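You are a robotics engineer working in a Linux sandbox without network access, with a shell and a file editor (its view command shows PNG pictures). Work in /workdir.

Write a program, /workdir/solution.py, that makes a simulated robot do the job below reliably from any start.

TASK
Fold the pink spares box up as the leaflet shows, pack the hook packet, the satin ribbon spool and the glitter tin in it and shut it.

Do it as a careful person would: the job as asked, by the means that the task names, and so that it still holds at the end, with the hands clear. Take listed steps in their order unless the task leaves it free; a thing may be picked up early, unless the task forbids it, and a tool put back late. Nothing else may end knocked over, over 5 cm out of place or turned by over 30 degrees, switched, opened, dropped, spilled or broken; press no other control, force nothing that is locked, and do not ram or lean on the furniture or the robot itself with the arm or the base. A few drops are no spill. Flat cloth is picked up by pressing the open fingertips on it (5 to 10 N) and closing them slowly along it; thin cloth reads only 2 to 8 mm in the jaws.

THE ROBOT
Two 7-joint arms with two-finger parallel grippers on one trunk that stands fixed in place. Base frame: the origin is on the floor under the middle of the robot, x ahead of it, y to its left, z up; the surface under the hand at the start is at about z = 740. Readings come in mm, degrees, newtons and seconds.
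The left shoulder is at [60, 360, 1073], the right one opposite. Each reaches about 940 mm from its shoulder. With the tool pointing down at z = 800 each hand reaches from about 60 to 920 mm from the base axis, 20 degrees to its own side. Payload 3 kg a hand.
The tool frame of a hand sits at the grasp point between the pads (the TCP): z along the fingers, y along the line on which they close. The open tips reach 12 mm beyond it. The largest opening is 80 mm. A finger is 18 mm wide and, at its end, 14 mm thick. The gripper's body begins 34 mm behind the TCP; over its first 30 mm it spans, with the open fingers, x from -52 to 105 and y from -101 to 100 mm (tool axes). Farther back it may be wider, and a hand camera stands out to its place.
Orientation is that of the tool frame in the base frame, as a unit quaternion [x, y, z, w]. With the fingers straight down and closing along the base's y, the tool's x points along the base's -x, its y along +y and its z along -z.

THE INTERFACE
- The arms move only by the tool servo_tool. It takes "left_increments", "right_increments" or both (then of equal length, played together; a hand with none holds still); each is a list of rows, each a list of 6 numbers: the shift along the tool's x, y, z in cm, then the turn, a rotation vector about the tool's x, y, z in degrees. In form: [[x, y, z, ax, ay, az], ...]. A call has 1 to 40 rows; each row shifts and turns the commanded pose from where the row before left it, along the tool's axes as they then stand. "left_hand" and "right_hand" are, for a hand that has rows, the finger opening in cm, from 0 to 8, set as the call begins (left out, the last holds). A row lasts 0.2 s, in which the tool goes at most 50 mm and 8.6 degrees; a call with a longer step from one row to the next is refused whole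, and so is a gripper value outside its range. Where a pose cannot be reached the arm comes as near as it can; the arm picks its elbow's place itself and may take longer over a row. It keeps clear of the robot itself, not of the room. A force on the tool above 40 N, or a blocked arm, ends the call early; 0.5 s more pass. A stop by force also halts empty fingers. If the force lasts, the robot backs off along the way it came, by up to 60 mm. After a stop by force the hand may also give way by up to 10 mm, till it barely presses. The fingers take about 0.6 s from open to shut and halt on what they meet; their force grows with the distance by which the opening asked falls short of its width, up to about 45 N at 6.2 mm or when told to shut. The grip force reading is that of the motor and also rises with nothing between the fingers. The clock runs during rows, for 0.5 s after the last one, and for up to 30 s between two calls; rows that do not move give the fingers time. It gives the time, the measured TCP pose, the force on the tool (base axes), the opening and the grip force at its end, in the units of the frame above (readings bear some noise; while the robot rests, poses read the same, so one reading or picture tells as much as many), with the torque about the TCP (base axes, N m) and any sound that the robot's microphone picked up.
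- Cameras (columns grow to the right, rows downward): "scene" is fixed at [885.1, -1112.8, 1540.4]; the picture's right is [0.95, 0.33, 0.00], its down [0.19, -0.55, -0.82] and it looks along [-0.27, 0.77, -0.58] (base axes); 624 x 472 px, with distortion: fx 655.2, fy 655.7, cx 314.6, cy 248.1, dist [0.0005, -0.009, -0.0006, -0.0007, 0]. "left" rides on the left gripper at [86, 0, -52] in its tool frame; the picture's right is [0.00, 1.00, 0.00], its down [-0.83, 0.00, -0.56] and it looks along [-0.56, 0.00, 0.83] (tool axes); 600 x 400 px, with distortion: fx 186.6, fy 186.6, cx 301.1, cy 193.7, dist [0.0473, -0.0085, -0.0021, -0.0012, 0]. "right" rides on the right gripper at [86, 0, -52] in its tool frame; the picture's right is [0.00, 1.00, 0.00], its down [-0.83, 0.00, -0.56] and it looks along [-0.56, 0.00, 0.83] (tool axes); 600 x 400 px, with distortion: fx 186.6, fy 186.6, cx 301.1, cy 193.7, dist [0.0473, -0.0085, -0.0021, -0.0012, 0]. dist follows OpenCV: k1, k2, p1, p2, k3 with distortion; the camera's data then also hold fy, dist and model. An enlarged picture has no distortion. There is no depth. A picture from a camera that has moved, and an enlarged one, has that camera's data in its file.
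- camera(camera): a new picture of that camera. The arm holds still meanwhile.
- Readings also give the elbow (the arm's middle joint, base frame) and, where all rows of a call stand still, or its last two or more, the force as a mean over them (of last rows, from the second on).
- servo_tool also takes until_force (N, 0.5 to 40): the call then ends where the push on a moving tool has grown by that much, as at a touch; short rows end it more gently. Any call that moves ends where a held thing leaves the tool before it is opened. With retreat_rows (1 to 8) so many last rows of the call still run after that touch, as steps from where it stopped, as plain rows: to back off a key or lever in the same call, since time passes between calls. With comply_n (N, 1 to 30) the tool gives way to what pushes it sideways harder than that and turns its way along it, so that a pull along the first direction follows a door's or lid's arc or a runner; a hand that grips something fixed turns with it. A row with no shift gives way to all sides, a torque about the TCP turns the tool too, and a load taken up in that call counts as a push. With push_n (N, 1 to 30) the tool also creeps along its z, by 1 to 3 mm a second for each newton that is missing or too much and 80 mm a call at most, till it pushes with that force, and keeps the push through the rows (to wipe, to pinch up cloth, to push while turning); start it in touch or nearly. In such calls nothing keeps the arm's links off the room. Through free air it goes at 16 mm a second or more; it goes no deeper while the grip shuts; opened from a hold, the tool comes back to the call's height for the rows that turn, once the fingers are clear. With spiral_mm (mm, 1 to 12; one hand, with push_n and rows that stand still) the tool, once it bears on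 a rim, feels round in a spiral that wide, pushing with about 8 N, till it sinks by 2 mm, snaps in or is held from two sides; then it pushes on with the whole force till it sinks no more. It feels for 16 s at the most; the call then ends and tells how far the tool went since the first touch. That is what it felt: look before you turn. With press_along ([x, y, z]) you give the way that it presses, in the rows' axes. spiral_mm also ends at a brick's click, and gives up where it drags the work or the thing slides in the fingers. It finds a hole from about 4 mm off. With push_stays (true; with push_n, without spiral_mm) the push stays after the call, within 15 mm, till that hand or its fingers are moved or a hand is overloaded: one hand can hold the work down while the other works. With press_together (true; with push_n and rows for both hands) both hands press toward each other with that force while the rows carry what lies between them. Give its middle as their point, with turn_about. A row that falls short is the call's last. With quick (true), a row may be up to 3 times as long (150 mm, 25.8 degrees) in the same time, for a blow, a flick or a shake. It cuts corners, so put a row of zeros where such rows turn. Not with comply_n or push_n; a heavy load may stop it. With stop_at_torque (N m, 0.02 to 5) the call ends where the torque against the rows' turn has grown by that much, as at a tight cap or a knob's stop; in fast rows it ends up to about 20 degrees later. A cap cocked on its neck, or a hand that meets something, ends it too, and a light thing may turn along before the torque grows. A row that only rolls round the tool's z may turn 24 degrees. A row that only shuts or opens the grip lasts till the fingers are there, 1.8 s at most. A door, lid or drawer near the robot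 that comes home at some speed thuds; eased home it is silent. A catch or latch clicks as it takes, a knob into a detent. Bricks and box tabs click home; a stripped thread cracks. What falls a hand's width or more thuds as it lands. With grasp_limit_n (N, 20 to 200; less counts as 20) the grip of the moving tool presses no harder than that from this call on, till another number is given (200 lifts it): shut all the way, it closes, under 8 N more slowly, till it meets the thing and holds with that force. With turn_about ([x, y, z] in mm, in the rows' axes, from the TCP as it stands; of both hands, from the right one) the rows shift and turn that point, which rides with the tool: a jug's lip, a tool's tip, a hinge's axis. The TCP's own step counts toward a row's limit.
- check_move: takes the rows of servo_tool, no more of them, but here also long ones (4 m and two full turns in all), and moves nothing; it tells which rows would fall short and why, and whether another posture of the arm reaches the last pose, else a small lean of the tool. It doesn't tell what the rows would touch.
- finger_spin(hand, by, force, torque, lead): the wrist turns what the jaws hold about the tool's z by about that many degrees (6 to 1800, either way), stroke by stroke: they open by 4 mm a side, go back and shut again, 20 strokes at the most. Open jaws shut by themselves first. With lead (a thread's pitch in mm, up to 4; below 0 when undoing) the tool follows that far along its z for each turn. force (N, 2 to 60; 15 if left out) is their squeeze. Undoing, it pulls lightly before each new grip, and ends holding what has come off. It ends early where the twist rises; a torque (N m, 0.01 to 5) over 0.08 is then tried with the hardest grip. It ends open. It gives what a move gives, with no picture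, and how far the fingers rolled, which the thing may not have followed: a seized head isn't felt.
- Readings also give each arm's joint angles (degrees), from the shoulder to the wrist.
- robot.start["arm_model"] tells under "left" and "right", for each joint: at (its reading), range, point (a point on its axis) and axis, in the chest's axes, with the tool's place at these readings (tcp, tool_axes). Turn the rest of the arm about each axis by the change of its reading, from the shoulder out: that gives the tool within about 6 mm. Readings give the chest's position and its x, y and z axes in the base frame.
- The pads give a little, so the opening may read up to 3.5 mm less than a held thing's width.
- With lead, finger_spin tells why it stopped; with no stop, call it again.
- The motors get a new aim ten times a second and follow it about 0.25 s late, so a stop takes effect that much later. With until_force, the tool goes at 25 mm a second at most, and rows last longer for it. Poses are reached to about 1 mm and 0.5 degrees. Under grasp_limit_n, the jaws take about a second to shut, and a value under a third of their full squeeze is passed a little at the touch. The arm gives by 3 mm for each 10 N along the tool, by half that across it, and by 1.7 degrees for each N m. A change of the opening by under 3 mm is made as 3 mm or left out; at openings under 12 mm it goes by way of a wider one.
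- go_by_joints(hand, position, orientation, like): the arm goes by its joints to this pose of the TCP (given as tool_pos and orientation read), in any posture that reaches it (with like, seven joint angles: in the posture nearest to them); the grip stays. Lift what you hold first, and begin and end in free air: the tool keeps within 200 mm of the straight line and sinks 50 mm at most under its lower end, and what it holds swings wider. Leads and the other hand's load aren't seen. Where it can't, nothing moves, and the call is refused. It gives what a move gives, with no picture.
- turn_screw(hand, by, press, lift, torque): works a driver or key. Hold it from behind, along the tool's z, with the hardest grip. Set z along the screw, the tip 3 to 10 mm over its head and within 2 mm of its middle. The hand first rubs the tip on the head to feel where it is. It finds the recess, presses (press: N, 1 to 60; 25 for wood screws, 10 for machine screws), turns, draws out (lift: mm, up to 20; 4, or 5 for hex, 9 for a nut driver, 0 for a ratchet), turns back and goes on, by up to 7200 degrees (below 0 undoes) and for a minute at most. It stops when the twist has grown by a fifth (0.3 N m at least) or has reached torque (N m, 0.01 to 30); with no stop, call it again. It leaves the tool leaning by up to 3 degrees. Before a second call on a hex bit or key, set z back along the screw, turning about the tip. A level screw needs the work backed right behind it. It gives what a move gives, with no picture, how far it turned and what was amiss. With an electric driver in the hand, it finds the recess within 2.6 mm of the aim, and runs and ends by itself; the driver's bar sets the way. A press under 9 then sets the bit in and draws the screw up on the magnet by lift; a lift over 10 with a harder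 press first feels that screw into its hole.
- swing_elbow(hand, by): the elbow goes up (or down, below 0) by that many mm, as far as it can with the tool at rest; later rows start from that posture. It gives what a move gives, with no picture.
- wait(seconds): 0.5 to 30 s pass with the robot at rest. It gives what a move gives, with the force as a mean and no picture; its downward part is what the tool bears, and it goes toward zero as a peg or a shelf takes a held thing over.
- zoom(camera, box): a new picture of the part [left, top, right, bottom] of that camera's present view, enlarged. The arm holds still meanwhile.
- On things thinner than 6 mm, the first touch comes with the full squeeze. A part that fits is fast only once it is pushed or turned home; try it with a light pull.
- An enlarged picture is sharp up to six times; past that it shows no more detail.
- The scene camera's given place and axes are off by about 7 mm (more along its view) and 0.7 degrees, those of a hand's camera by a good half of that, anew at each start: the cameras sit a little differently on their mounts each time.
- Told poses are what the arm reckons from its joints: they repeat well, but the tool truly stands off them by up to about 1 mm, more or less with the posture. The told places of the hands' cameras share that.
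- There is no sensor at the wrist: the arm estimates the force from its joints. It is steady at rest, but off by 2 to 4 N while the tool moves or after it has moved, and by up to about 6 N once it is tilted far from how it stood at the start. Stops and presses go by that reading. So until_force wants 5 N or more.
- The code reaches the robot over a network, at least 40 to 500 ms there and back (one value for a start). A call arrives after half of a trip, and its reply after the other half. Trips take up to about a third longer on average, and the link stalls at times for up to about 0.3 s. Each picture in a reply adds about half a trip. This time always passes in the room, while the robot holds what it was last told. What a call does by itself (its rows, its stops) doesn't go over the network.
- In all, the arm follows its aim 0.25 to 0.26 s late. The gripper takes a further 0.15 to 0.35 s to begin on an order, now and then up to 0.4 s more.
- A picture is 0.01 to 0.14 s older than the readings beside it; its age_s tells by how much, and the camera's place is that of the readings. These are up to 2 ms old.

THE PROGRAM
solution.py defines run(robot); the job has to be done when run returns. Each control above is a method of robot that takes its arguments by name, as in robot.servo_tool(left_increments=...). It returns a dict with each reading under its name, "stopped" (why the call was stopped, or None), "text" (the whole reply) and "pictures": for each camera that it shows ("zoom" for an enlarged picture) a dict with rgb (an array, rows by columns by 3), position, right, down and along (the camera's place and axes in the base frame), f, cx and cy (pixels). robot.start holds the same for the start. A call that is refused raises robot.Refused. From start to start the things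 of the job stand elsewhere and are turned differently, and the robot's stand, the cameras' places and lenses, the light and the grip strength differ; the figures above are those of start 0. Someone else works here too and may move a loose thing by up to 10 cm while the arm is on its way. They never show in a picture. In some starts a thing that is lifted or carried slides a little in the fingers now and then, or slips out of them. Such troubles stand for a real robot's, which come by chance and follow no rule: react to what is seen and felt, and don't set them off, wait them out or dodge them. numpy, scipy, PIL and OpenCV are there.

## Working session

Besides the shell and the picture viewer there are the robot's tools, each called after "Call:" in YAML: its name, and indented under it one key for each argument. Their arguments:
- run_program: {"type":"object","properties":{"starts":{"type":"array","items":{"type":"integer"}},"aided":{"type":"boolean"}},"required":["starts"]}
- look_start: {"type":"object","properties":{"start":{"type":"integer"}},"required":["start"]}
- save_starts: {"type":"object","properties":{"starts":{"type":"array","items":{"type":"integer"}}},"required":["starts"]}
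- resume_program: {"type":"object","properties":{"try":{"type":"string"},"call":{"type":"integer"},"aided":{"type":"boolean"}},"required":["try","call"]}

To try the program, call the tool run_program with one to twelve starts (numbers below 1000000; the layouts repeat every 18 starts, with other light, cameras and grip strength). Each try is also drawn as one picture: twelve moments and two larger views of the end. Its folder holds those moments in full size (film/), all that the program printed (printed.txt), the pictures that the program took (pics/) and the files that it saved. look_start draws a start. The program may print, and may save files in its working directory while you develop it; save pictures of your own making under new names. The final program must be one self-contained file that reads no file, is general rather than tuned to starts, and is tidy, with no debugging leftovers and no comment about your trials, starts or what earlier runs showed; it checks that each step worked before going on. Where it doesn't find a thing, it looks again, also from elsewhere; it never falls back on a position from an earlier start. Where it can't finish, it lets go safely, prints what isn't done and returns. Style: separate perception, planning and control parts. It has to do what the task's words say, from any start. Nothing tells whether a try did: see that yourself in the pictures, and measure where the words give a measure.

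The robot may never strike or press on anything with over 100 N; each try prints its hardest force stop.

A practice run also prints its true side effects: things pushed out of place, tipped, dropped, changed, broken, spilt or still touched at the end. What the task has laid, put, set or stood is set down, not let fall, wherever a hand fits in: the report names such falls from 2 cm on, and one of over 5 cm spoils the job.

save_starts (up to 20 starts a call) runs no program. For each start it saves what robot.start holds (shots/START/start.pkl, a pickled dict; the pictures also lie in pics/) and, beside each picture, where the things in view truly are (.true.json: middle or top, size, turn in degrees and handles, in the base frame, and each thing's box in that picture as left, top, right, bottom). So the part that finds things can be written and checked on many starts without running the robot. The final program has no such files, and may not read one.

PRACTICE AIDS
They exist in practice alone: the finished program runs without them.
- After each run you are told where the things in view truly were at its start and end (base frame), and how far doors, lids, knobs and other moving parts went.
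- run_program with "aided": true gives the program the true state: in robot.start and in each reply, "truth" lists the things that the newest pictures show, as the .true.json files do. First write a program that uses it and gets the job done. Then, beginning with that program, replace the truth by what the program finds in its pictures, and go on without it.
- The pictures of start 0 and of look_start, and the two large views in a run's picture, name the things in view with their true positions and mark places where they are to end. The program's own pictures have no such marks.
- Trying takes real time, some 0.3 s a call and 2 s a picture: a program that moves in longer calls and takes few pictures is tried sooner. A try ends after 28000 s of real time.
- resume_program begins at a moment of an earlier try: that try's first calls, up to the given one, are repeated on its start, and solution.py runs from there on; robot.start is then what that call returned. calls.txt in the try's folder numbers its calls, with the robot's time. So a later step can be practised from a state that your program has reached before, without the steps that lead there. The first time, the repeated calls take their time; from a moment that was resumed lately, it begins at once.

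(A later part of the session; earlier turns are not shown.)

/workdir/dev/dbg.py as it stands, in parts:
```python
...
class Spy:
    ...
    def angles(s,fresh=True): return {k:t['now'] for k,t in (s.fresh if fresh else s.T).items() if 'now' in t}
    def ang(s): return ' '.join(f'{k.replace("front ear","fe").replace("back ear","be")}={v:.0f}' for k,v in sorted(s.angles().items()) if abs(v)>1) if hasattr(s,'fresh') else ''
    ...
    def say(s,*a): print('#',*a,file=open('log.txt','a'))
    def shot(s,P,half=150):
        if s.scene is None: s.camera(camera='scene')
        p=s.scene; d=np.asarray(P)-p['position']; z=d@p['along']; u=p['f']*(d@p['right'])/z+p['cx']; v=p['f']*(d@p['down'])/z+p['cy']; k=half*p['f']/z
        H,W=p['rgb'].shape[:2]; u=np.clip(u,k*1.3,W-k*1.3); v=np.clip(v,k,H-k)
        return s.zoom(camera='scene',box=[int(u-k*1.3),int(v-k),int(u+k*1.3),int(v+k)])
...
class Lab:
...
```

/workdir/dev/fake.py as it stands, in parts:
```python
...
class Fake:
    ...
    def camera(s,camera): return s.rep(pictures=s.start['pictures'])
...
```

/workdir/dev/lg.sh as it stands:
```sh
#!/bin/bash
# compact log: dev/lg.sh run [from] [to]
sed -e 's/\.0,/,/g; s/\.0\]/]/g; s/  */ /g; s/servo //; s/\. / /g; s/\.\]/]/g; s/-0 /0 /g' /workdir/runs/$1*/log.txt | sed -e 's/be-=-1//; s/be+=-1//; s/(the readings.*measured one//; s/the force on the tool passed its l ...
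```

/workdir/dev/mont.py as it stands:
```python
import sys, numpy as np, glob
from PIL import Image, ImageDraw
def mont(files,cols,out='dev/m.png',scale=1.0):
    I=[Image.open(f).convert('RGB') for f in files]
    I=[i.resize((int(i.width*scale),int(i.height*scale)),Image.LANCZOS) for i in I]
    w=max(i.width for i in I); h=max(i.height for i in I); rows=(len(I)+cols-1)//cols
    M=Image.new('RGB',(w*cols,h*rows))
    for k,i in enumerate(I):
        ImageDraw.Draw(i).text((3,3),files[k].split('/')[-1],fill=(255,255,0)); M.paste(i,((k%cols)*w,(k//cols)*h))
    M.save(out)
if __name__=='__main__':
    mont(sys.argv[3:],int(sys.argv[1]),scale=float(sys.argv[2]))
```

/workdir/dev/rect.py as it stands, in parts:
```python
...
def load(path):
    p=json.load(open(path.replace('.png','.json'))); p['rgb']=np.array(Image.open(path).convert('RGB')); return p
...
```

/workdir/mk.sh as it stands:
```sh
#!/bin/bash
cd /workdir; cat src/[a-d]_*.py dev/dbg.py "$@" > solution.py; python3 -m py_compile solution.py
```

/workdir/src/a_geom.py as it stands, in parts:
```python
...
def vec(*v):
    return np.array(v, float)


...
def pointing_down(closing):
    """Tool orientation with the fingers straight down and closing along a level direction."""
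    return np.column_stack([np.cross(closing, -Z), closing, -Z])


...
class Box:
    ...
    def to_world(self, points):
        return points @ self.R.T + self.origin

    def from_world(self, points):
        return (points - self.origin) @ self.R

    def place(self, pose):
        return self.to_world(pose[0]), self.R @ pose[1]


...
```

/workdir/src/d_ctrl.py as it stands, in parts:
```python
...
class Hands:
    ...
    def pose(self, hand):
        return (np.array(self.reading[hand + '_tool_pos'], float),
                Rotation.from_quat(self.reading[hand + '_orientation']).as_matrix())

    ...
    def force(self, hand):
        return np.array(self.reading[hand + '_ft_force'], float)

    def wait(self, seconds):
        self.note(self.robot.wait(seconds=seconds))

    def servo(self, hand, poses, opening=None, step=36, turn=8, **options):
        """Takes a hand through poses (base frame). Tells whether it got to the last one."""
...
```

View /workdir/dev/leaf.png

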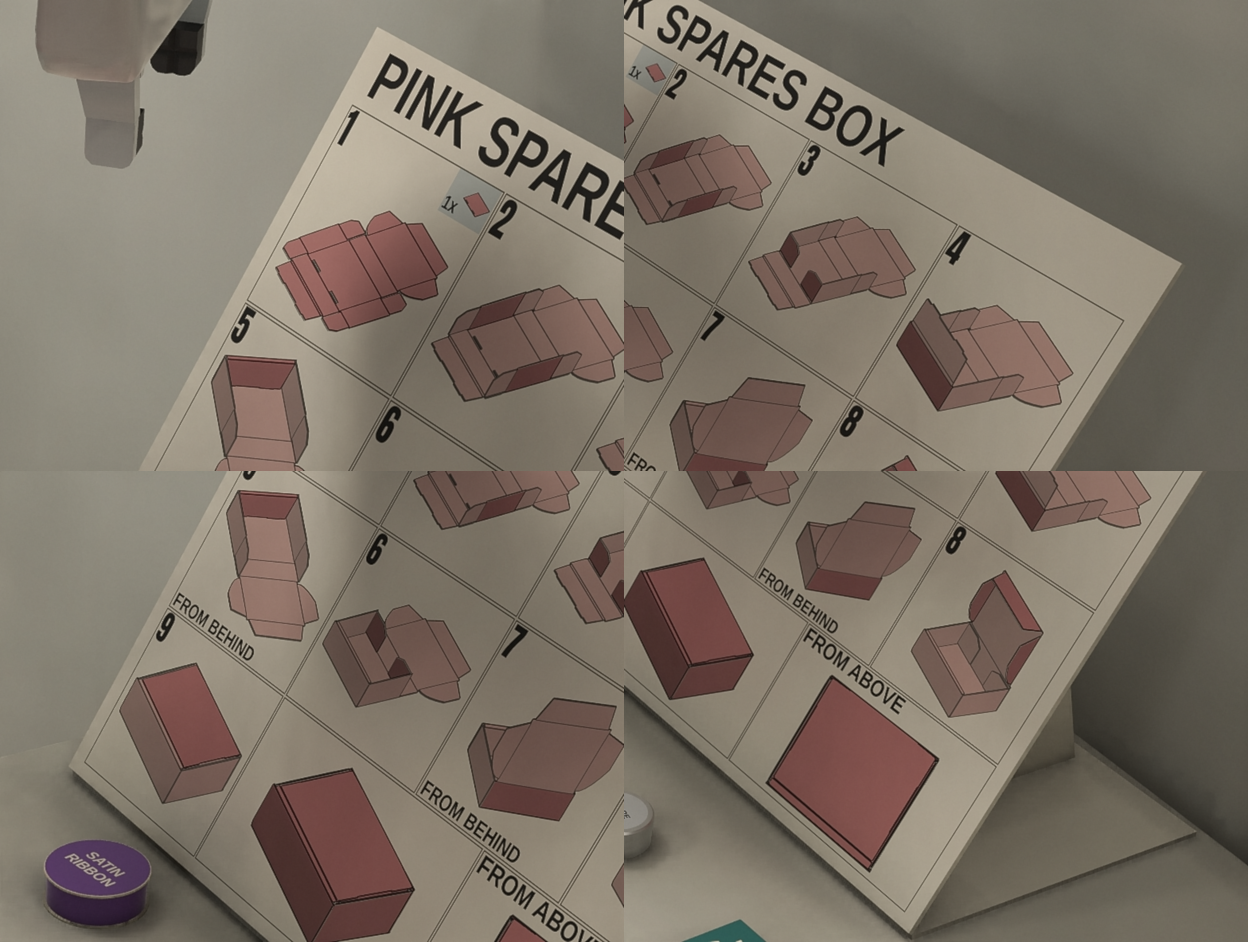

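View /workdir/start0/pics/000_scene.png

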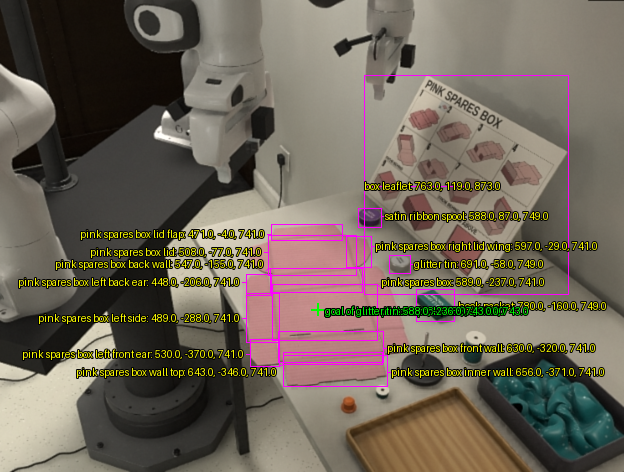

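```bash
cd /workdir; W=220 dev/lg.sh 040_start1 1 40; echo; W=220 dev/lg.sh 040_start5 1 45; cat runs/040_start5/printed.txt | head -20
```

```text
# side- cost 1.2 gap 39 right 1.2 0.0 hold [ 0 160 15.2] [0 1 0] 
1 2s go_by l 0 [454.2 192.3 956.7] F [2 1 1] w 80.1 | [542, 85, 741] 68.0 
2 3s l 4 [393 143.9 879.9] F [1 1 2] w 80.1 | [542, 85, 741] 68.0 
3 6s l 7 [392.8 143.8 755.5] F [ 1 -1 4] w 80.1 | [542, 85, 741] 68.0 
4 7s l 4 [393 144.1 755 ] F [-6 3 29] w 79.8 | [542, 85, 741] 68.0 
5 10s r 13 [500.7 -17.2 879.6] F [ 0 -1 -0] w 80.1 | [542, 85, 742] 68.0 
6 12s r 4 [502.2 -14 776.4] F [-1 1 -0] w 80.1 | [542, 85, 741] 68.0 
8 15s r 9 [507.1 -5.5 754.3] F [-3 -9 4] w 80.1 | [543, 86, 741] 68.0 
9 16s r 5 [507.5 -4.7 761.9] F [-2 -9 -2] w 80.1 | [543, 86, 744] 69.0 1 lid=2 side-=5
10 18s r 2 [502.2 -14 762.2] F [0 -1 -0] w 80.1 | [543, 86, 742] 69.0 
11 20s r 9 [507.7 -5.1 754.2] F [-2 -6 5] w 80.1 | [543, 86, 742] 69.0 
12 22s r 5 [508.3 -4.3 761.4] F [-2 -6 -2] w 80.1 | [543, 87, 746] 69.0 2 lid=2 side-=3
13 23s r 2 [505.1 -12.5 762.5] F [-1 1 0] w 80.1 | [544, 87, 742] 69.0 
14 25s r 9 [509.2 -3.6 753.8] F [ -6 -14 6] w 80.1 | [544, 87, 741] 69.0 
15 27s r 5 [510.6 -2.7 761.6] F [ -3 -10 -2] w 80.1 | [545, 89, 744] 69.0 1 lid=1 side-=6
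16 28s r 2 [504.8 -11.8 762.4] F [ 0 0 -0] w 80.1 | [545, 89, 742] 69.0 
17 31s r 9 [511.3 -3.2 753.6] F [ -6 -13 11] w 80.1 | [545, 89, 741] 69.0 
18 32s r 6 [511.6 -2.4 760.9] F [ -3 -10 -2] w 80.1 | [545, 89, 743] 69.0 1 side-=6
19 34s r 2 [506.7 -10.7 762.4] F [0 1 0] w 80.1 | [545, 89, 742] 69.0 
20 36s r 9 [510.8 -2.5 754.2] F [-4 -8 4] w 80.1 | [545, 89, 742] 69.0 
21 38s r 4 [511.7 -1.7 761.6] F [-2 -8 -1] w 80.1 | [546, 90, 743] 70.0 1 side-=6
22 39s r 2 [507.9 -10.9 762.2] F [ 1 0 -1] w 80.1 | [546, 90, 742] 70.0 
23 41s r 9 [511.8 -3.2 756.6] F [ -5 -11 8] w 80.1 | [546, 89, 742] 70.0 
24 43s r 5 [512.4 -2.2 763.5] F [ -1 -10 -1] w 80.1 | [546, 90, 742] 70.0 side-=8
25 44s r 2 [507.9 -10.5 764.5] F [0 1 0] w 80.1 | [546, 90, 742] 70.0 
26 46s r 9 [512.8 -3.5 760 ] F [ -3 -11 8] w 80.1 | [546, 90, 741] 70.0 
27 48s r 5 [512.9 1.5 768.1] F [0 0 -0] w 80.1 | [546, 90, 742] 70.0 
28 49s r 2 [508.5 -11.8 767.3] F [-1 1 1] w 80.1 | [546, 90, 742] 70.0 
29 51s r 9 [509.7 -10.4 764.7] F [0 0 1] w 79.8 stopped in row 7 (right hand): F at 40 N  [30.4, 21.5, 1.1, 153.2, -5.2, 5, 16.1] [13.5, 36.6, 19.6, 127.2, -19.2, 8, -112.1] | [546, 90, 742] 70.0 
30 53s l 4 [395.8 144.9 755 ] F [-6 2 29] w 80.1 | [546, 90, 741] 70.0 
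31 55s r 10 [510.4 -9.1 765.4] F [0 1 2] w 80.1 stopped in row 8 (right hand): F at 40 N  [30.4, 21.5, 1.1, 153.2, -5.2, 5.1, 16] [13.1, 36.7, 19.9, 127.3, -19.6, 7.2, -112.4] | [546, 90, 742] 70.0 
32 56s r 5 [511.6 -5.3 765.5] F [0 0 1] w 79.8 stopped in row 2 (right hand): F at 40 N  [30.4, 21.5, 1, 153.3, -5.3, 4.9, 16] [13.3, 37.1, 20, 126.8, -19.6, 7.3, -112.3] | [546, 90, 742] 70.0 
33 58s l 4 [395.7 145 755 ] F [-6 4 27] w 80.1 | [546, 90, 741] 70.0 
34 60s r 6 [512.7 0.4 771.1] F [ 0 1 -0] w 80.1 | [546, 90, 742] 70.0 
35 61s r 2 [508.2 -12.7 770.3] F [0 1 1] w 80.1 | [546, 90, 741] 70.0 
36 63s r 9 [510.4 -8.6 764.6] F [-1 0 1] w 80.1 stopped in row 8 (right hand): F at 40 N  [30.3, 21.6, 1.1, 153.2, -5.3, 4.9, 16] [13.9, 36.7, 19.4, 126.7, -20.1, 8.5, -111.1] | [546, 90, 742] 70.0 
37 64s l 4 [396.1 144.9 755 ] F [-5 4 28] w 80.1 | [546, 90, 741] 70.0 
38 67s r 8 [511.2 -6.2 763.9] F [ -6 -14 16] w 80.1 | [546, 90, 741] 70.0 
39 68s r 6 [512.1 -4 764.2] F [0 1 0] w 79.8 stopped in row 2 (right hand): F at 40 N  [30.3, 21.6, 1.1, 153.2, -5.3, 5, 15.9] [14.3, 37.1, 19.5, 125.6, -20.3, 9.8, -111] | [546, 89, 742] 70.0 
40 69s l 4 [396.3 144.8 755 ] F [-7 2 29] w 79.8 | [546, 89, 741] 70.0 

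# side- cost 3.4 gap 32 right 1.2 2.2 hold [ 0 160 15.2] [0 1 0] 
1 2s go_by l 0 [437.6 242.7 953.1] F [-1 0 1] w 79.9 | [528, 190, 741] 77.0 
2 4s l 4 [372.1 225.2 880.1] F [0 -2 1] w 79.9 | [528, 190, 741] 77.0 
3 6s l 7 [371.6 225 755 ] F [-1 -3 2] w 79.9 | [528, 190, 741] 77.0 
4 7s l 4 [371.8 224.9 754.5] F [-7 1 28] w 79.9 | [528, 190, 741] 77.0 
5 11s r 16 [504 82.8 879.5] F [1 1 0] w 79.9 | [528, 190, 742] 77.0 
6 13s r 4 [504.9 86.9 776 ] F [ 0 1 -0] w 79.9 | [528, 190, 742] 77.0 
8 16s r 9 [508 95.9 754.4] F [-3 -9 4] w 79.9 | [529, 191, 742] 78.0 
9 17s r 5 [509 97 761.3] F [ 2 -8 -2] w 79.9 | [529, 192, 744] 78.0 1 side-=5
10 18s r 2 [505.2 86.8 762.7] F [0 1 -0] w 79.9 | [530, 192, 742] 78.0 
11 21s r 9 [509 96.7 754.4] F [-3 -7 5] w 79.9 | [530, 192, 742] 78.0 
12 23s r 5 [509.9 97.7 761.5] F [-1 -7 0] w 79.9 | [530, 193, 744] 78.0 1 lid=2 side-=5
13 24s r 2 [507.1 88.9 762 ] F [-1 1 1] w 79.9 | [530, 193, 742] 78.0 
14 26s r 9 [510.8 97.5 754 ] F [ -4 -12 6] w 79.9 | [530, 193, 742] 78.0 
15 28s r 5 [512.3 99.2 760.7] F [ 0 -10 -1] w 79.9 | [531, 195, 742] 79.0 side-=7
16 29s r 2 [507.9 89.7 762.8] F [0 2 0] w 79.9 | [531, 195, 742] 79.0 
17 32s r 9 [513 98.7 754 ] F [ -5 -12 9] w 79.9 | [531, 195, 742] 79.0 
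18 34s r 6 [513.1 99.5 761.2] F [ 0 -9 -0] w 79.9 | [531, 195, 743] 79.0 1 side-=6
19 35s r 2 [509.5 90.7 762.8] F [-1 2 1] w 79.9 | [531, 195, 742] 79.0 
20 37s r 9 [511.8 99.3 754.5] F [-3 -9 2] w 79.9 | [531, 195, 742] 79.0 
21 39s r 4 [512.6 100.3 760.9] F [-3 -8 -1] w 79.9 | [531, 196, 742] 79.0 side-=7
22 40s r 2 [509.3 91.1 762.3] F [ 1 1 -0] w 79.9 | [531, 196, 742] 79.0 
23 42s r 9 [513.2 99.1 756.8] F [ -4 -10 8] w 79.9 | [531, 196, 742] 79.0 
24 44s r 5 [513.2 99.4 762.6] F [-3 -9 -2] w 79.9 | [532, 196, 742] 79.0 side-=7
25 45s r 2 [510.6 90.9 764.7] F [-1 0 -1] w 79.9 | [532, 196, 742] 79.0 
26 48s r 9 [513.4 98.4 760.4] F [-3 -8 8] w 79.9 | [532, 196, 742] 79.0 
27 50s r 5 [513.1 103.1 767.7] F [-1 2 -1] w 79.9 | [532, 196, 742] 79.0 side-=1
28 51s r 2 [510.8 89 767.1] F [0 2 0] w 79.9 | [532, 196, 742] 79.0 side-=1
29 53s r 9 [513.3 97.2 764.8] F [-3 -8 9] w 79.9 | [532, 197, 742] 79.0 side-=1
30 55s r 5 [513 101.5 771.4] F [0 1 0] w 79.9 | [532, 197, 742] 79.0 
31 56s r 2 [510.8 87.9 769.8] F [-1 2 0] w 79.9 | [532, 197, 742] 79.0 
32 58s r 9 [512.9 94.2 764.6] F [-1 0 -1] w 79.9 stopped in row 8 (right hand): F at 40 N  [22.5, 18.4, -0.8, 162.8, -5.6, -1.6, 16.3] [17.4, 45.7, 25.2, 110.7, -27.2, 19.1, -109.4] | [531, 197, 742] 79.0 
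33 60s l 4 [374.4 225.9 754.6] F [-8 3 28] w 79.9 | [531, 197, 742] 79.0 
34 62s r 8 [513.5 94.9 764.2] F [-2 2 0] w 79.6 stopped in row 8 (right hand): F at 40 N  [22.4, 18.4, -0.7, 162.7, -5.7, -1.4, 16.1] [17.3, 45.9, 25.3, 110.4, -27.3, 19.3, -109.4] | [532, 196, 742] 79.0 
35 64s r 6 [514 103.3 770.7] F [-1 2 -1] w 79.9 | [532, 203, 742] 81.0 
36 65s r 2 [511.8 89.7 769.8] F [-1 2 -1] w 79.9 | [532, 203, 742] 81.0 
37 68s r 10 [518.8 109.1 753.9] F [-1 -6 6] w 79.9 | [533, 206, 741] 82.0 
38 69s r 5 [518.4 112.9 762.2] F [0 1 0] w 79.9 | [532, 209, 742] 82.0 side-=1
39 70s r 2 [516.6 99.6 761.5] F [-1 1 -0] w 79.9 | [532, 209, 742] 82.0 side-=1
40 73s r 9 [528.3 113.9 755.8] F [-1 -4 4] w 79.9 | [532, 212, 742] 83.0 
41 75s r 5 [528.3 116.5 764.9] F [0 1 -0] w 79.9 | [532, 214, 742] 84.0 side-=1
42 76s r 2 [526.5 103.1 763.1] F [-1 0 -0] w 79.9 | [532, 214, 742] 84.0 side-=1
43 78s r 9 [529.2 119 756.6] F [-2 -5 6] w 79.9 | [531, 218, 742] 85.0 
44 80s r 5 [529.7 121.9 764.8] F [0 1 -0] w 79.9 | [530, 220, 742] 85.0 
45 81s r 2 [527.4 108.5 764 ] F [-1 2 -0] w 79.9 | [530, 220, 742] 85.0 
```

```bash
cd /workdir; cat dev/x7.py; ls runs | tail -12; W=200 dev/lg.sh 037_start1 | tail -32; echo; W=200 dev/lg.sh 039_start1 | tail -22; python3 - <<'E'
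import json
t=json.load(open('shots/1/pics/000_scene.true.json'))
for x in t['things'][:16]:
    if any(k in x['name'] for k in('inner','top','flap')) or x['name']=='pink spares box': print(x)
E
```

```text
def run(robot):
    L=Lab(robot); H=L.H; S=L.spy
    S.camera(camera='scene'); L.angles={}
    def still(n,**k): 
        r=S.servo_tool(left_increments=[[0]*6]*n,**k); S.say([l for l in r['text'].split('\n') if 'click' in l or 'sound' in l or 'microphone' in l])
    still(1,left_hand=1.5)
    still(8,push_n=20)
    still(8,push_n=30)
    still(6,left_hand=1.2,push_n=30)
    still(6,left_hand=0,push_n=30)
    S.shot(L.box().to_world(vec(0,-60,30)),110)
    still(2,left_hand=3.4)
    S.servo_tool(left_increments=[[0,0,-1,0,0,0]]*3+[[0,0,-4,0,0,0]]*2)
    S.shot(L.box().to_world(vec(0,-60,30)),110)
030_start1
031_start1
032_start1
033_start1
034_start1
035_start1
036_start1
037_start1
038_start1
039_start1
040_start1
040_start5
2 193s r 4 [433.5 87.7 756 ] F [-4 -3 29] w 79.8 | [547, 93, 741] 69.0  front=18 fe+=73 inner=78 side+=78 side-=80 top=8
3 194s l 4 [661.2 103.6 780.2] F [1 2 2] w 80.1 | [547, 93, 741] 69.0  front=18 fe+=73 fe-=82 inner=78 side+=78 side-=80 top=8
4 198s l 14 [609.8 123.3 824.2] F [ 6 -2 2] w 80.1 | [547, 93, 743] 69.0 2 back=2  front=84 fe+=92 fe-=88 inner=75 side+=74 side-=78 top=7
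5 200s l 1 [614.7 121.4 820 ] F [3 0 2] w 66.6 | [547, 93, 743] 69.0 2 back=2  front=84 fe+=91 fe-=88 inner=74 side+=74 side-=78 top=6
6 201s l 1 [618.2 120.3 816 ] F [ 4 0 3] w 56.2 | [547, 93, 743] 69.0 1 back=1  front=85 fe+=91 fe-=88 inner=73 side+=74 side-=78 top=6
7 202s l 1 [622.2 118.4 812.9] F [ 0 0 3] w 46.5 | [547, 93, 743] 69.0 1 back=1  front=84 fe+=89 fe-=88 inner=73 side+=74 side-=78 top=6
8 204s l 1 [625.6 117.1 810.4] F [0 0 1] w 36.1 | [547, 93, 743] 69.0 1 back=1  front=85 fe+=90 fe-=88 inner=73 side+=75 side-=78 top=6
10 206s l 5 [620.5 119.3 807.7] F [-2 1 22] w 38.2 | [547, 93, 741] 69.0  front=90 fe+=98 fe-=91 inner=78 side+=76 side-=78 top=6
11 207s wait r 0 [433.6 87.8 756 ] F [-3 -2 29] w 79.8 | [547, 93, 741] 69.0  front=91 fe+=99 fe-=91 inner=85 side+=78 side-=78 top=6
12 209s l 2 [621.3 119 804.3] F [-8 3 32] w 34.1 | [547, 93, 741] 69.0  front=87 fe+=94 fe-=89 inner=94 side+=80 side-=79 top=6
13 210s l 2 [621.5 119.4 803.9] F [1 1 6] w 36.7 stopped in row 2 (left hand): F at 46 N  [17.3, 40.6, 3.5, 98.2, 10.7, 57.8, -95.9] [43.7, 36.6, 5.7, 123.6, 1.3, 10.4, -22.1] | [547, 93, 741] 69.0  f
14 212s r 4 [435.8 87.4 756 ] F [-4 -9 27] w 79.8 | [547, 93, 741] 69.0  front=86 fe+=89 fe-=89 inner=95 side+=81 side-=81 top=9
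15 213s l 3 [619.9 119.4 787.8] F [-5 6 15] w 27.6 | [548, 93, 741] 69.0  front=90 fe+=90 fe-=90 inner=116 side+=84 side-=84 top=18
16 214s l 2 [621.2 118.6 785.6] F [-11 8 25] w 23.7 | [549, 93, 741] 68.0  front=90 fe+=90 fe-=90 inner=117 side+=85 side-=85 top=28
17 215s l 2 [622.5 117.9 781.7] F [-11 5 32] w 18.5 | [549, 93, 741] 68.0  front=90 fe+=90 fe-=90 inner=117 side+=86 side-=86 top=41
18 218s l 8 [624.4 117.2 766 ] F [-9 5 32] w 13.0 | [549, 93, 741] 68.0  front=90 fe+=90 fe-=90 inner=120 side+=88 side-=88 top=54
20 220s l 1 [626.5 116.4 765.8] F [-6 4 27] w 8.8 | [549, 93, 741] 68.0  front=90 fe+=90 fe-=90 inner=120 side+=88 side-=88 top=59
21 222s l 1 [625.8 116.9 767.1] F [1 1 4] w 34.1 | [549, 93, 741] 69.0  front=90 fe+=90 fe-=90 inner=115 side+=87 side-=87 top=47
22 224s l 5 [622.3 117.1 878.1] F [0 1 0] w 33.8 | [549, 93, 741] 68.0  front=52 fe+=80 inner=79 side+=81 side-=80 top=31

23 67s r 22 [503.9 -4.2 754.3] F [-4 -8 6] w 80.1 | [543, 86, 742] 68.0 
24 72s r 23 [535 68.9 781.2] F [ -9 -12 21] w 80.1 | [545, 91, 741] 69.0 be-=-6 fe-=-6 side-=141
25 79s wait r 0 [535.6 71.3 778.6] F [-5 -5 13] w 80.1 | [545, 91, 741] 69.0 be-=-28 fe-=-28 side-=148
27 82s r 9 [518.2 30.7 894.3] F [-2 1 -1] w 80.1 | [545, 90, 742] 69.0 1 fe-=-11 side-=87
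# front ear- cost -3.0 gap 73 right 0.0 -3.0 hold [ 0 160 15.2] [0 1 0] 
28 86s r 17 [606.8 -41.2 875.7] F [0 0 0] w 80.1 | [545, 90, 742] 69.0 1 fe-=-11 side-=87
29 89s r 4 [608.8 -38.7 781.1] F [0 0 0] w 34.3 | [545, 90, 742] 69.0 1 fe-=-11 side-=87
30 90s r 1 [608.7 -39.2 781.3] F [0 0 1] w 2.6 | [545, 90, 742] 69.0 1 fe-=-11 side-=85
31 98s r 36 [547.4 17.6 784.1] F [-3 1 1] w 2.6 | [545, 89, 742] 69.0 back=-1 1 fe-=147 side-=86
32 103s wait r 0 [547.4 17.5 784.1] F [-3 0 1] w 2.6 | [545, 89, 742] 69.0 back=-1 1 fe-=147 side-=86
33 106s r 14 [588.9 22 785.2] F [-6 -1 -1] w 2.6 | [545, 89, 742] 69.0 back=-1 1 fe-=88 side-=86
34 108s r 1 [588.5 22 784.7] F [-2 0 -0] w 29.6 | [545, 89, 742] 69.0 1 fe-=85 side-=86
35 109s r 3 [587.9 19.2 880.8] F [ 0 1 -0] w 29.6 | [545, 89, 742] 69.0 1 fe-=85 side-=86
# front ear+ cost 385.1 gap 147 left 385.1 0.0 hold [-25 160 15.2] [0 1 0] card 13 leg 0 ball 23 at [170 2 3] {'front': 0, 'top': 0, 'back': -1, 'lid': 1} table -98 margin 7 room -58 miss 0
36 111s l 5 [392.9 145.3 869.9] F [-1 2 1] w 80.1 | [544, 89, 742] 69.0 1 fe-=85 side-=86
37 114s l 9 [ 492 300.5 1090.6] F [2 0 1] w 80.1 | [544, 89, 742] 69.0 1 fe-=85 side-=86
38 116s r 10 [387.5 123.2 880 ] F [0 1 0] w 29.6 | [544, 89, 742] 69.0 1 fe-=85 side-=86
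39 119s r 7 [387.4 123 755.2] F [0 1 2] w 79.6 | [544, 89, 742] 69.0 1 fe-=85 side-=86
40 121s r 4 [387.9 123.8 754.9] F [-4 -7 28] w 80.1 | [545, 90, 742] 69.0 1 fe-=85 side-=86
41 123s l 11 [654.8 202.5 874.2] F [ 2 3 -0] w 80.1 stopped in row 10 (left hand): the arm was blocked; the commanded pose is now the measured one [-0.6, 45.6, -1.5, 91.1, 59.6, 90.3, -39.6] [50.7, 37
42 124s l 7 [662 200.4 863.9] F [2 2 0] w 33.8 stopped in row 3 (left hand): the arm was blocked (hand on something outside); the commanded pose is now the measured one [-2, 48.1, -0.3, 89.7, 62.1, 90
# LEG FAILED 0
{'name': 'pink spares box', 'centre': [542.0, 85.0, 741.0], 'size': [173.0, 133.0, 3.0], 'yaw': 68.0, 'tilt': 0, 'foot_top_z': [740.0, 743.0], 'box': [228, 267, 357, 350]}
{'name': 'pink spares box wall top', 'centre': [654.0, 39.0, 741.0], 'moves': 'turns', 'axis': [-0.37, -0.93, 0.0], 'pivot': [651.0, 41.0, 741.0], 'now': -0.0, 'shut_open': [90.0, 0.0], 'box': [251, 351, 367, 380]}
{'name': 'pink spares box inner wall', 'centre': [680.0, 29.0, 741.0], 'handles': [[696.0, 23.0, 741.0]], 'moves': 'turns', 'axis': [-0.37, -0.93, 0.0], 'pivot': [657.0, 38.0, 741.0], 'now': -0.0, 'shut_open': [90.0, 0.0], 'box': [252, 355, 377, 410]}
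```

```bash
cd /workdir; W=200 dev/lg.sh 038_start1 | tail -22; python3 - <<'E'
import json,numpy as np,glob
seen={}
for n in (1,0,3,5):
  for f in glob.glob(f'shots/{n}/pics/*.true.json'):
    t=json.load(open(f)); b=[x for x in t['things'] if x['name']=='pink spares box']
    if not b: continue
    b=b[0]; a=np.radians(b['yaw']); R=np.array([[np.cos(a),-np.sin(a),0],[np.sin(a),np.cos(a),0],[0,0,1]])
    for x in t['things']:
        if 'pink' in x['name'] and x['name'] not in seen:
            seen[x['name']]=1
            print(x['name'],[((np.array(h)-b['centre'])@R).round() for h in x.get('handles',[])],x.get('shut_open'),{k:v for k,v in x.items() if k not in('name','centre','handles','moves','axis','pivot','now','shut_open','box')})
print({k:v for k,v in t.items() if k!='things'})
E
```

```text
2 222s l 1 [625.4 117.4 766.3] F [-1 2 5] w 15.3 | [549, 93, 741] 68.0  front=90 fe+=90 fe-=90 inner=120 side+=88 side-=88 top=53
# []
3 224s l 8 [625.6 116.7 766.4] F [-8 8 19] w 15.6 | [549, 93, 741] 68.0  front=90 fe+=90 fe-=90 inner=119 side+=88 side-=88 top=55
# []
4 227s l 8 [625.8 116.5 765.6] F [-12 12 31] w 15.6 | [549, 93, 741] 68.0  front=90 fe+=90 fe-=90 inner=115 side+=88 side-=88 top=59
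# []
5 229s l 6 [625.8 116.5 765.1] F [-12 11 31] w 12.2 | [549, 93, 741] 68.0  front=90 fe+=90 fe-=90 inner=113 side+=88 side-=88 top=64
# []
6 230s l 6 [627 115.3 765.1] F [-2 3 5] w 9.1 stopped in row 1 (left hand): F at 40 N  [15.2, 40, 7, 110.7, 13.8, 29.1, -102.4] [43.7, 36.8, 5.5, 123.2, 1.4, 10.1, -21.4] | [550, 92, 742] 68.0  front=
# []
8 232s l 2 [628 115.3 766.3] F [1 1 5] w 34.3 | [550, 92, 741] 68.0  front=90 fe+=90 fe-=90 inner=109 side+=88 side-=88 top=55
# []
9 233s l 5 [631.9 138.1 872.6] F [ 0 2 -0] w 34.1 | [551, 91, 741] 68.0  front=52 fe+=81 inner=77 side+=82 side-=82 top=34
pink spares box [] None {'size': [173.0, 133.0, 3.0], 'yaw': 68.0, 'tilt': 0, 'foot_top_z': [740.0, 743.0]}
pink spares box inside [] None {'top': [540.0, 85.0, 743.0], 'size': [146.0, 96.0], 'yaw': 68.0}
pink spares box left side [] [90.0, 0.0] {}
pink spares box left front ear [array([-102., -116.,    0.])] [90.0, 0.0] {}
pink spares box left back ear [array([-103.,  114.,    0.])] [90.0, 0.0] {}
pink spares box front wall [] [90.0, 0.0] {}
pink spares box wall top [] [90.0, 0.0] {}
pink spares box inner wall [array([   0., -166.,    0.])] [90.0, 0.0] {}
pink spares box back wall [] [90.0, 0.0] {}
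pink spares box left lid wing [array([-118.,  194.,    0.])] [90.0, 0.0] {}
pink spares box lid [] [90.0, 0.0] {}
pink spares box right side [] [90.0, 0.0] {}
pink spares box right lid wing [array([118., 194.,   0.])] [90.0, 0.0] {}
pink spares box lid flap [array([  1., 275.,   0.])] [90.0, 0.0] {}
pink spares box right back ear [array([107., 114.,   0.])] [90.0, 0.0] {}
{'time_s': 0.0}
```

```bash
cd /workdir
cat > dev/x9.py <<'E'
def run(robot):
    L=Lab(robot); H=L.H; S=L.spy
    S.camera(camera='scene'); L.angles={}
    box=L.box(); h='left'
    p,R=H.pose(h); S.say('tcp box',box.from_world(p),(box.R.T@R).round(2).tolist())
    def note(): 
        S.say('tcp',box.from_world(H.pose(h)[0]),'F',(box.R.T@H.force(h)).round(),S.ang(),[l for l in H.reading['text'].split('\n') if 'click' in l or 'microphone' in l])
    flip=np.sign((box.R.T@R)[1,1]); x=box.from_world(p)[0]
    Rd=pointing_down(flip*Y)
    K=lambda y,z:box.place((vec(x,y,z),Rd))
    H.servo(h,[(p+6*Z,R)],15); note()
    H.servo(h,[K(-63,38)]); note()
    for z in (28,25,23,21,19,17):
        H.servo(h,[K(-63,z)]*2); note()
        if H.force(h)[2]>24: break
    H.wait(4); note()
    for y in (-61.5,-60,-58.5):
        H.servo(h,[K(y,z)]*2); note(); H.wait(2); note()
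    S.shot(L.box().to_world(vec(0,-60,30)),110)
    for w in (12,9):
        H.servo(h,[K(-61,z)]*2,w); note(); H.wait(2); note()
    H.servo(h,[K(-63,z+8)]*2,34); note()
    H.servo(h,[K(-63,130)]); note()
    S.shot(L.box().to_world(vec(0,-60,30)),110)
E
./mk.sh dev/x9.py; tail -5 runs/037_start1/calls.txt | cut -c1-150
```

```text
94 217.8 s zoom
95 219.7 s servo_tool
96 222.2 s servo_tool
97 223.9 s servo_tool
98 224.1 s zoom
```

Call:
resume_program:
  try: "037_start1"
  call: 95
  aided: true

```text
start 1: the program ran to its end; ended at 254 s after 21 calls; force stops 0; side effects: spares box is still touched; spares box lid is still touched; picture: runs/041_start1/film.png
truly, at the start (base frame, mm): pink spares box middle [542.0, 85.0, 741.0], turned 68.0 degrees; hook packet middle [822.0, 257.0, 749.0], turned 169.0 degrees; pink spares box inside top [540.0, 85.0, 743.0], turned 68.0 degrees; satin ribbon spool middle [524.0, 282.0, 749.0], turned 26.0 degrees; glitter tin middle [732.0, 210.0, 749.0], turned 6.0 degrees; box leaflet middle [590.0, 434.0, 873.0], turned 0.0 degrees; pink spares box left side middle [500.0, -20.0, 741.0], turned to -0.0 degrees (shut 90.0, open 0.0); pink spares box left front ear middle [586.0, -54.0, 741.0], turned to -0.0 degrees (shut 90.0, open 0.0); pink spares box left back ear middle [415.0, 15.0, 741.0], turned to 0.0 degrees (shut 90.0, open 0.0); pink spares box front wall middle [627.0, 50.0, 741.0], turned to -0.0 degrees (shut 90.0, open 0.0); pink spares box wall top middle [654.0, 39.0, 741.0], turned to -0.0 degrees (shut 90.0, open 0.0); pink spares box inner wall middle [680.0, 29.0, 741.0], turned to -0.0 degrees (shut 90.0, open 0.0); pink spares box back wall middle [456.0, 119.0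, 741.0], turned to -0.0 degrees (shut 90.0, open 0.0); pink spares box left lid wing middle [335.0, 59.0, 741.0], turned to 0.0 degrees (shut 90.0, open 0.0); pink spares box lid middle [375.0, 151.0, 741.0], turned to -0.0 degrees (shut 90.0, open 0.0); pink spares box right side middle [583.0, 189.0, 741.0], turned to -0.0 degrees (shut 90.0, open 0.0)
truly, at the end (base frame, mm): pink spares box middle [549.0, 93.0, 741.0], turned 68.0 degrees; hook packet middle [822.0, 257.0, 749.0], turned 169.0 degrees; satin ribbon spool middle [524.0, 282.0, 749.0], turned 26.0 degrees; glitter tin middle [732.0, 210.0, 749.0], turned 6.0 degrees; pink spares box back wall middle [463.0, 127.0, 741.0], turned to 0.0 degrees (shut 90.0, open 0.0); pink spares box left back ear middle [431.0, 43.0, 767.0], turned to -1.1 degrees (shut 90.0, open 0.0); pink spares box inner wall middle [617.0, 65.0, 795.0], turned to 75.5 degrees (shut 90.0, open 0.0); pink spares box right front ear middle [634.0, 124.0, 770.0], turned to 82.5 degrees (shut 90.0, open 0.0); pink spares box lid middle [382.0, 159.0, 741.0], turned to 0.0 degrees (shut 90.0, open 0.0); pink spares box wall top middle [640.0, 56.0, 785.0], turned to 37.2 degrees (shut 90.0, open 0.0); pink spares box left lid wing middle [342.0, 66.0, 742.0], turned to 0.4 degrees (shut 90.0, open 0.0); pink spares box front wall middle [626.0, 62.0, 762.0], turned to 52.3 degrees (shut 90.0, open 0.0); pink spares box left side middle [516.0, 9.0, 767.0], turned to 83.5 degrees (shut 90.0, open 0.0); pink spares box right side middle [582.0, 176.0, 767.0], turned to 83.6 degrees (shut 90.0, open 0.0); pink spares box right back ear middle [497.0, 210.0, 767.0], turned to -0.4 degrees (shut 90.0, open 0.0); pink spares box left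 front ear middle [589.0, 12.0, 770.0], turned to 82.6 degrees (shut 90.0, open 0.0)
truly, parts that move: pink spares box left side turns from 90 (shut) to 0 (open) degrees: -0 at the start, -0 to 88.3 on the way, 83.5 at the end; pink spares box left front ear turns from 90 (shut) to 0 (open) degrees: -0 at the start, -0 to 90.9 on the way, 82.6 at the end; pink spares box left back ear turns from 90 (shut) to 0 (open) degrees: 0 at the start, -1.1 to 0 on the way, -1.1 at the end; pink spares box front wall turns from 90 (shut) to 0 (open) degrees: -0 at the start, -0 to 90.5 on the way, 52.3 at the end; pink spares box wall top turns from 90 (shut) to 0 (open) degrees: -0 at the start, -0 to 70.2 on the way, 37.2 at the end; pink spares box inner wall turns from 90 (shut) to 0 (open) degrees: -0 at the start, -0 to 120.4 on the way, 75.5 at the end; pink spares box back wall turns from 90 (shut) to 0 (open) degrees: -0 at the start, -0 to -0 on the way, 0 at the end; pink spares box left lid wing turns from 90 (shut) to 0 (open) degrees: 0 at the start, 0 to 0.4 on the way, 0.4 at the end
```

```bash
cd /workdir; grep '^#' runs/041_start1/log.txt | cut -c1-200; ls runs/041_start1/pics; python3 dev/mont.py 2 0.6 runs/041_start1/pics/*zoom*.png
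```

```text
# tcp box [ 50.7 -63.2  25.7] [[0.98, 0.01, -0.19], [0.01, -1.0, -0.02], [-0.19, 0.02, -0.98]]
# tcp [ 50.5 -63.   25.8] F [ 3. -1. 14.] be-=-1 front=90 fe+=90 inner=115 side+=88 side-=88 top=60 []
# tcp [ 50.2 -60.1  24.1] F [ 2. -1.  1.] be-=-1 front=90 fe+=90 inner=118 side+=88 side-=88 top=52 []
# tcp [ 50.4 -61.2  23.2] F [ 2.  5. 15.] be-=-1 front=90 fe+=90 inner=120 side+=88 side-=88 top=53 []
# tcp [ 50.5 -61.2  23. ] F [ 1.  9. 21.] be-=-1 front=90 fe+=90 inner=118 side+=88 side-=88 top=55 []
# tcp [ 50.9 -62.   22.3] F [ 3.  7. 24.] be-=-1 front=90 fe+=90 inner=113 side+=88 side-=88 top=62 []
# tcp [ 50.6 -62.2  21.7] F [ 3.  7. 23.] be-=-1 front=90 fe+=90 inner=106 side+=88 side-=88 top=69 []
# tcp [ 50.6 -62.2  21.5] F [ 3.  3. 22.] be-=-1 front=90 fe+=90 inner=105 side+=88 side-=88 top=70 []
# tcp [ 50.6 -62.2  21.5] F [ 3.  3. 22.] be-=-1 front=90 fe+=90 inner=105 side+=88 side-=88 top=70 []
# tcp [ 50.6 -62.1  21.6] F [ 4. -0. 21.] be-=-1 front=90 fe+=90 inner=105 side+=88 side-=88 top=70 []
# tcp [ 50.6 -62.1  21.6] F [ 4. -0. 21.] be-=-1 front=90 fe+=90 inner=105 side+=88 side-=88 top=70 []
# tcp [ 51.  -60.9  21.7] F [ 4. -5. 20.] be-=-1 front=90 fe+=91 inner=106 side+=88 side-=88 top=69 []
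# tcp [ 51.  -60.8  21.7] F [ 4. -4. 20.] be-=-1 front=90 fe+=91 inner=106 side+=88 side-=88 top=69 []
# tcp [ 51.  -61.2  21.7] F [ 3.  2. 22.] be-=-1 front=90 fe+=90 fe-=90 inner=105 side+=88 side-=88 top=69 []
# tcp [ 50.9 -61.2  21.7] F [ 3.  2. 22.] be-=-1 front=90 fe+=90 fe-=90 inner=106 side+=88 side-=88 top=69 []
# tcp [ 50.5 -61.9  21.6] F [ 3.  2. 21.] be-=-1 front=90 fe+=90 fe-=90 inner=106 side+=88 side-=88 top=70 []
# tcp [ 50.5 -61.9  21.6] F [ 3.  2. 22.] be-=-1 front=90 fe+=90 fe-=90 inner=106 side+=88 side-=88 top=70 []
# tcp [ 50.5 -61.1  22.3] F [ 3. -1.  8.] be-=-1 front=90 fe+=90 fe-=91 inner=98 side+=88 side-=88 top=64 []
# tcp [ 52.3 -60.8 117.3] F [2. 0. 1.] be-=-1 front=52 fe+=82 inner=76 side+=84 side-=84 top=37 []
130_scene.json
130_scene.png
144_zoom.json
144_zoom.png
152_zoom.json
152_zoom.png
```

View /workdir/dev/m.png

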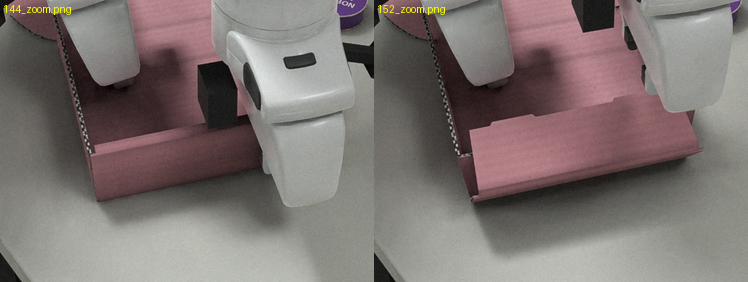

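```bash
cd /workdir; grep -v '^#' runs/041_start1/log.txt | cut -c1-75 | tail -14; sed -n 96,130p runs/041_start1/calls.txt | head -5
```

```text
6 226s servo l 2 [625.5 116.9 762.3] F [-5.  6. 24.] w 15.1  | [549.0, 93.0
7 231s wait r 0 [437.3  89.  756. ] F [ 0. -3. 27.] w 79.3  | [549.0, 93.0,
8 232s servo l 2 [625.5 116.6 761.5] F [-2.  4. 22.] w 15.1  | [549.0, 93.0
9 235s wait r 0 [437.3  89.  756. ] F [ 0. -3. 27.] w 79.6  | [549.0, 93.0,
10 236s servo l 2 [625.4 116.6 761.6] F [ 2.  4. 21.] w 15.1  | [549.0, 93.
11 239s wait r 0 [437.3  89.  756. ] F [ 0. -3. 28.] w 79.6  | [549.0, 93.0
12 240s servo l 2 [624.5 117.4 761.7] F [ 6.  2. 20.] w 14.8  | [549.0, 93.
13 242s wait r 0 [437.3  89.1 756. ] F [ 0. -2. 28.] w 79.6  | [549.0, 93.0
15 244s servo l 2 [624.7 117.3 761.7] F [-0.  4. 22.] w 13.3  | [549.0, 93.
16 246s wait r 0 [437.3  89.1 756. ] F [ 0. -3. 27.] w 79.6  | [549.0, 93.0
17 248s servo l 2 [625.2 116.6 761.6] F [-1.  3. 21.] w 12.2  | [549.0, 93.
18 250s wait r 0 [437.3  89.1 756. ] F [ 0. -3. 28.] w 79.6  | [549.0, 93.0
19 252s servo l 2 [624.5 116.9 762.3] F [2. 2. 8.] w 34.3  | [549.0, 93.0, 
20 253s servo l 3 [624.9 118.7 857.3] F [0. 2. 1.] w 34.1  | [549.0, 93.0, 
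96 219.8 s camera
97 221.3 s servo_tool
98 222.4 s servo_tool
99 223.8 s servo_tool
100 225.0 s servo_tool
```

```bash
cd /workdir; cat > dev/x9.py <<'E'
def run(robot):
    L=Lab(robot); H=L.H; S=L.spy
    S.camera(camera='scene'); L.angles={}
    box=L.box(); h='left'
    p,R=H.pose(h)
    def note(t=''): 
        a=S.angles()
        S.say(t,'tcp',box.from_world(H.pose(h)[0]),'F',(box.R.T@H.force(h)).round(),'w',H.reading[h+'_grip_width'],H.reading[h+'_finger_force'],[a.get(k) for k in('front','top','inner','side+','front ear+')],[l for l in H.reading['text'].split('\n') if 'click' in l or 'microphone' in l])
    flip=np.sign((box.R.T@R)[1,1]); x=box.from_world(p)[0]
    Rd=pointing_down(flip*Y)
    K=lambda y,z:box.place((vec(x,y,z),Rd))
    H.servo(h,[(p+6*Z,R)],15); note()
    H.servo(h,[K(-63,38)]); note()
    for z in (28,24,21,19.5,18,16.5,15,14,13,12):
        H.servo(h,[K(-63,z)]*2); note(z)
        if H.force(h)[2]>33: break
    H.wait(4); note()
    for w in (12,8,4):
        H.servo(h,[K(-63,z)]*4,w); note(w); H.wait(2); note()
    S.shot(L.box().to_world(vec(0,-60,30)),110)
    H.servo(h,[K(-63,z+12)]*2,34); note()
    H.servo(h,[K(-63,130)]); note()
    S.shot(L.box().to_world(vec(0,-60,30)),110)
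E
./mk.sh dev/x9.py
```

```text
(no output)
```

Call:
resume_program:
  try: "037_start1"
  call: 95
  aided: true

```text
start 1: the program ran to its end; ended at 250 s after 19 calls; force stops 0; side effects: spares box is still touched; spares box lid is still touched; picture: runs/042_start1/film.png
truly, at the start (base frame, mm): pink spares box middle [542.0, 85.0, 741.0], turned 68.0 degrees; hook packet middle [822.0, 257.0, 749.0], turned 169.0 degrees; pink spares box inside top [540.0, 85.0, 743.0], turned 68.0 degrees; satin ribbon spool middle [524.0, 282.0, 749.0], turned 26.0 degrees; glitter tin middle [732.0, 210.0, 749.0], turned 6.0 degrees; box leaflet middle [590.0, 434.0, 873.0], turned 0.0 degrees; pink spares box left side middle [500.0, -20.0, 741.0], turned to -0.0 degrees (shut 90.0, open 0.0); pink spares box left front ear middle [586.0, -54.0, 741.0], turned to -0.0 degrees (shut 90.0, open 0.0); pink spares box left back ear middle [415.0, 15.0, 741.0], turned to 0.0 degrees (shut 90.0, open 0.0); pink spares box front wall middle [627.0, 50.0, 741.0], turned to -0.0 degrees (shut 90.0, open 0.0); pink spares box wall top middle [654.0, 39.0, 741.0], turned to -0.0 degrees (shut 90.0, open 0.0); pink spares box inner wall middle [680.0, 29.0, 741.0], turned to -0.0 degrees (shut 90.0, open 0.0); pink spares box back wall middle [456.0, 119.0, 741.0], turned to -0.0 degrees (shut 90.0, open 0.0); pink spares box left lid wing middle [335.0, 59.0, 741.0], turned to 0.0 degrees (shut 90.0, open 0.0); pink spares box lid middle [375.0, 151.0, 741.0], turned to -0.0 degrees (shut 90.0, open 0.0); pink spares box right side middle [583.0, 189.0, 741.0], turned to -0.0 degrees (shut 90.0, open 0.0)
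truly, at the end (base frame, mm): pink spares box middle [549.0, 92.0, 741.0], turned 68.0 degrees; hook packet middle [822.0, 257.0, 749.0], turned 169.0 degrees; satin ribbon spool middle [524.0, 282.0, 749.0], turned 26.0 degrees; glitter tin middle [732.0, 210.0, 749.0], turned 6.0 degrees; pink spares box left back ear middle [431.0, 43.0, 767.0], turned to -1.1 degrees (shut 90.0, open 0.0); pink spares box back wall middle [464.0, 127.0, 741.0], turned to 0.0 degrees (shut 90.0, open 0.0); pink spares box inner wall middle [617.0, 65.0, 795.0], turned to 74.4 degrees (shut 90.0, open 0.0); pink spares box right front ear middle [633.0, 123.0, 770.0], turned to 83.2 degrees (shut 90.0, open 0.0); pink spares box lid middle [383.0, 159.0, 741.0], turned to 0.0 degrees (shut 90.0, open 0.0); pink spares box wall top middle [640.0, 56.0, 786.0], turned to 39.4 degrees (shut 90.0, open 0.0); pink spares box left lid wing middle [343.0, 66.0, 742.0], turned to 0.4 degrees (shut 90.0, open 0.0); pink spares box front wall middle [626.0, 62.0, 762.0], turned to 52.5 degrees (shut 90.0, open 0.0); pink spares box left side middle [516.0, 10.0, 767.0], turned to 84.5 degrees (shut 90.0, open 0.0); pink spares box right side middle [582.0, 175.0, 767.0], turned to 84.5 degrees (shut 90.0, open 0.0); pink spares box right back ear middle [497.0, 209.0, 767.0], turned to -0.4 degrees (shut 90.0, open 0.0); pink spares box left front ear middle [589.0, 12.0, 770.0], turned to 83.2 degrees (shut 90.0, open 0.0)
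truly, parts that move: pink spares box left side turns from 90 (shut) to 0 (open) degrees: -0 at the start, -0 to 88.7 on the way, 84.5 at the end; pink spares box left front ear turns from 90 (shut) to 0 (open) degrees: -0 at the start, -0 to 90.6 on the way, 83.2 at the end; pink spares box left back ear turns from 90 (shut) to 0 (open) degrees: 0 at the start, -1.1 to 0 on the way, -1.1 at the end; pink spares box front wall turns from 90 (shut) to 0 (open) degrees: -0 at the start, -0 to 90.5 on the way, 52.5 at the end; pink spares box wall top turns from 90 (shut) to 0 (open) degrees: -0 at the start, -0 to 76.7 on the way, 39.4 at the end; pink spares box inner wall turns from 90 (shut) to 0 (open) degrees: -0 at the start, -0 to 120.4 on the way, 74.4 at the end; pink spares box back wall turns from 90 (shut) to 0 (open) degrees: -0 at the start, -0 to -0 on the way, 0 at the end; pink spares box left lid wing turns from 90 (shut) to 0 (open) degrees: 0 at the start, 0 to 0.4 on the way, 0.4 at the end
```

```bash
cd /workdir; grep -e '^#' -e stopped runs/042_start1/log.txt | cut -c1-170
```

```text
#  tcp [ 50.5 -63.   25.8] F [ 3. -1. 14.] w 15.1 0.2 [90.5, 60.3, 114.9, 88.0, 90.0] []
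#  tcp [ 50.2 -60.1  24.1] F [ 2. -1.  1.] w 15.6 1.7 [90.0, 52.5, 118.2, 87.6, 89.6] []
# 28 tcp [ 50.4 -61.2  23.2] F [ 2.  5. 15.] w 15.3 0.9 [90.2, 52.9, 119.7, 87.7, 89.7] []
# 24 tcp [ 50.4 -61.4  22.9] F [ 3.  9. 22.] w 15.3 0.6 [90.1, 55.4, 117.5, 87.7, 89.6] []
# 21 tcp [ 50.4 -61.5  22.7] F [ 2. 14. 29.] w 15.6 1.9 [89.9, 57.9, 115.5, 87.8, 89.6] []
# 19.5 tcp [ 50.2 -61.7  22.6] F [ 4. 15. 31.] w 15.6 0.5 [89.8, 60.4, 113.2, 87.9, 89.6] []
# 18 tcp [ 51.4 -62.6  21.7] F [ 3. 13. 35.] w 15.1 0.4 [89.6, 70.1, 105.9, 88.3, 89.6] []
#  tcp [ 51.2 -62.9  21.7] F [ 3. 12. 34.] w 15.1 0.3 [89.6, 70.1, 105.8, 88.3, 89.6] []
# 12 tcp [ 51.3 -62.4  21.6] F [ 4. 10. 35.] w 13.5 3.1 [89.6, 70.1, 105.9, 88.3, 89.6] []
#  tcp [ 51.2 -62.6  21.6] F [ 4.  9. 35.] w 13.3 2.2 [89.6, 70.1, 106.0, 88.3, 89.6] []
# 8 tcp [ 51.1 -62.4  21.6] F [ 3. 10. 35.] w 11.7 9.7 [89.7, 70.1, 106.6, 88.3, 89.6] []
#  tcp [ 51.1 -62.6  21.6] F [ 2. 10. 35.] w 11.4 8.4 [89.7, 70.1, 107.0, 88.3, 89.6] []
# 4 tcp [ 51.1 -62.9  21.6] F [ 3.  9. 33.] w 10.7 21.0 [89.7, 69.9, 108.0, 88.3, 89.6] []
#  tcp [ 50.9 -63.8  21. ] F [ 3.  6. 32.] w 9.4 12.7 [89.8, 75.1, 105.2, 88.6, 89.6] []
#  tcp [ 50.9 -62.3  21.1] F [ 2. -4.  6.] w 34.3 0.0 [90.5, 76.7, 102.3, 88.7, 90.6] []
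#  tcp [ 52.3 -60.8 116.4] F [1. 0. 2.] w 34.3 0.1 [52.5, 39.4, 74.4, 84.5, 83.2] []
```

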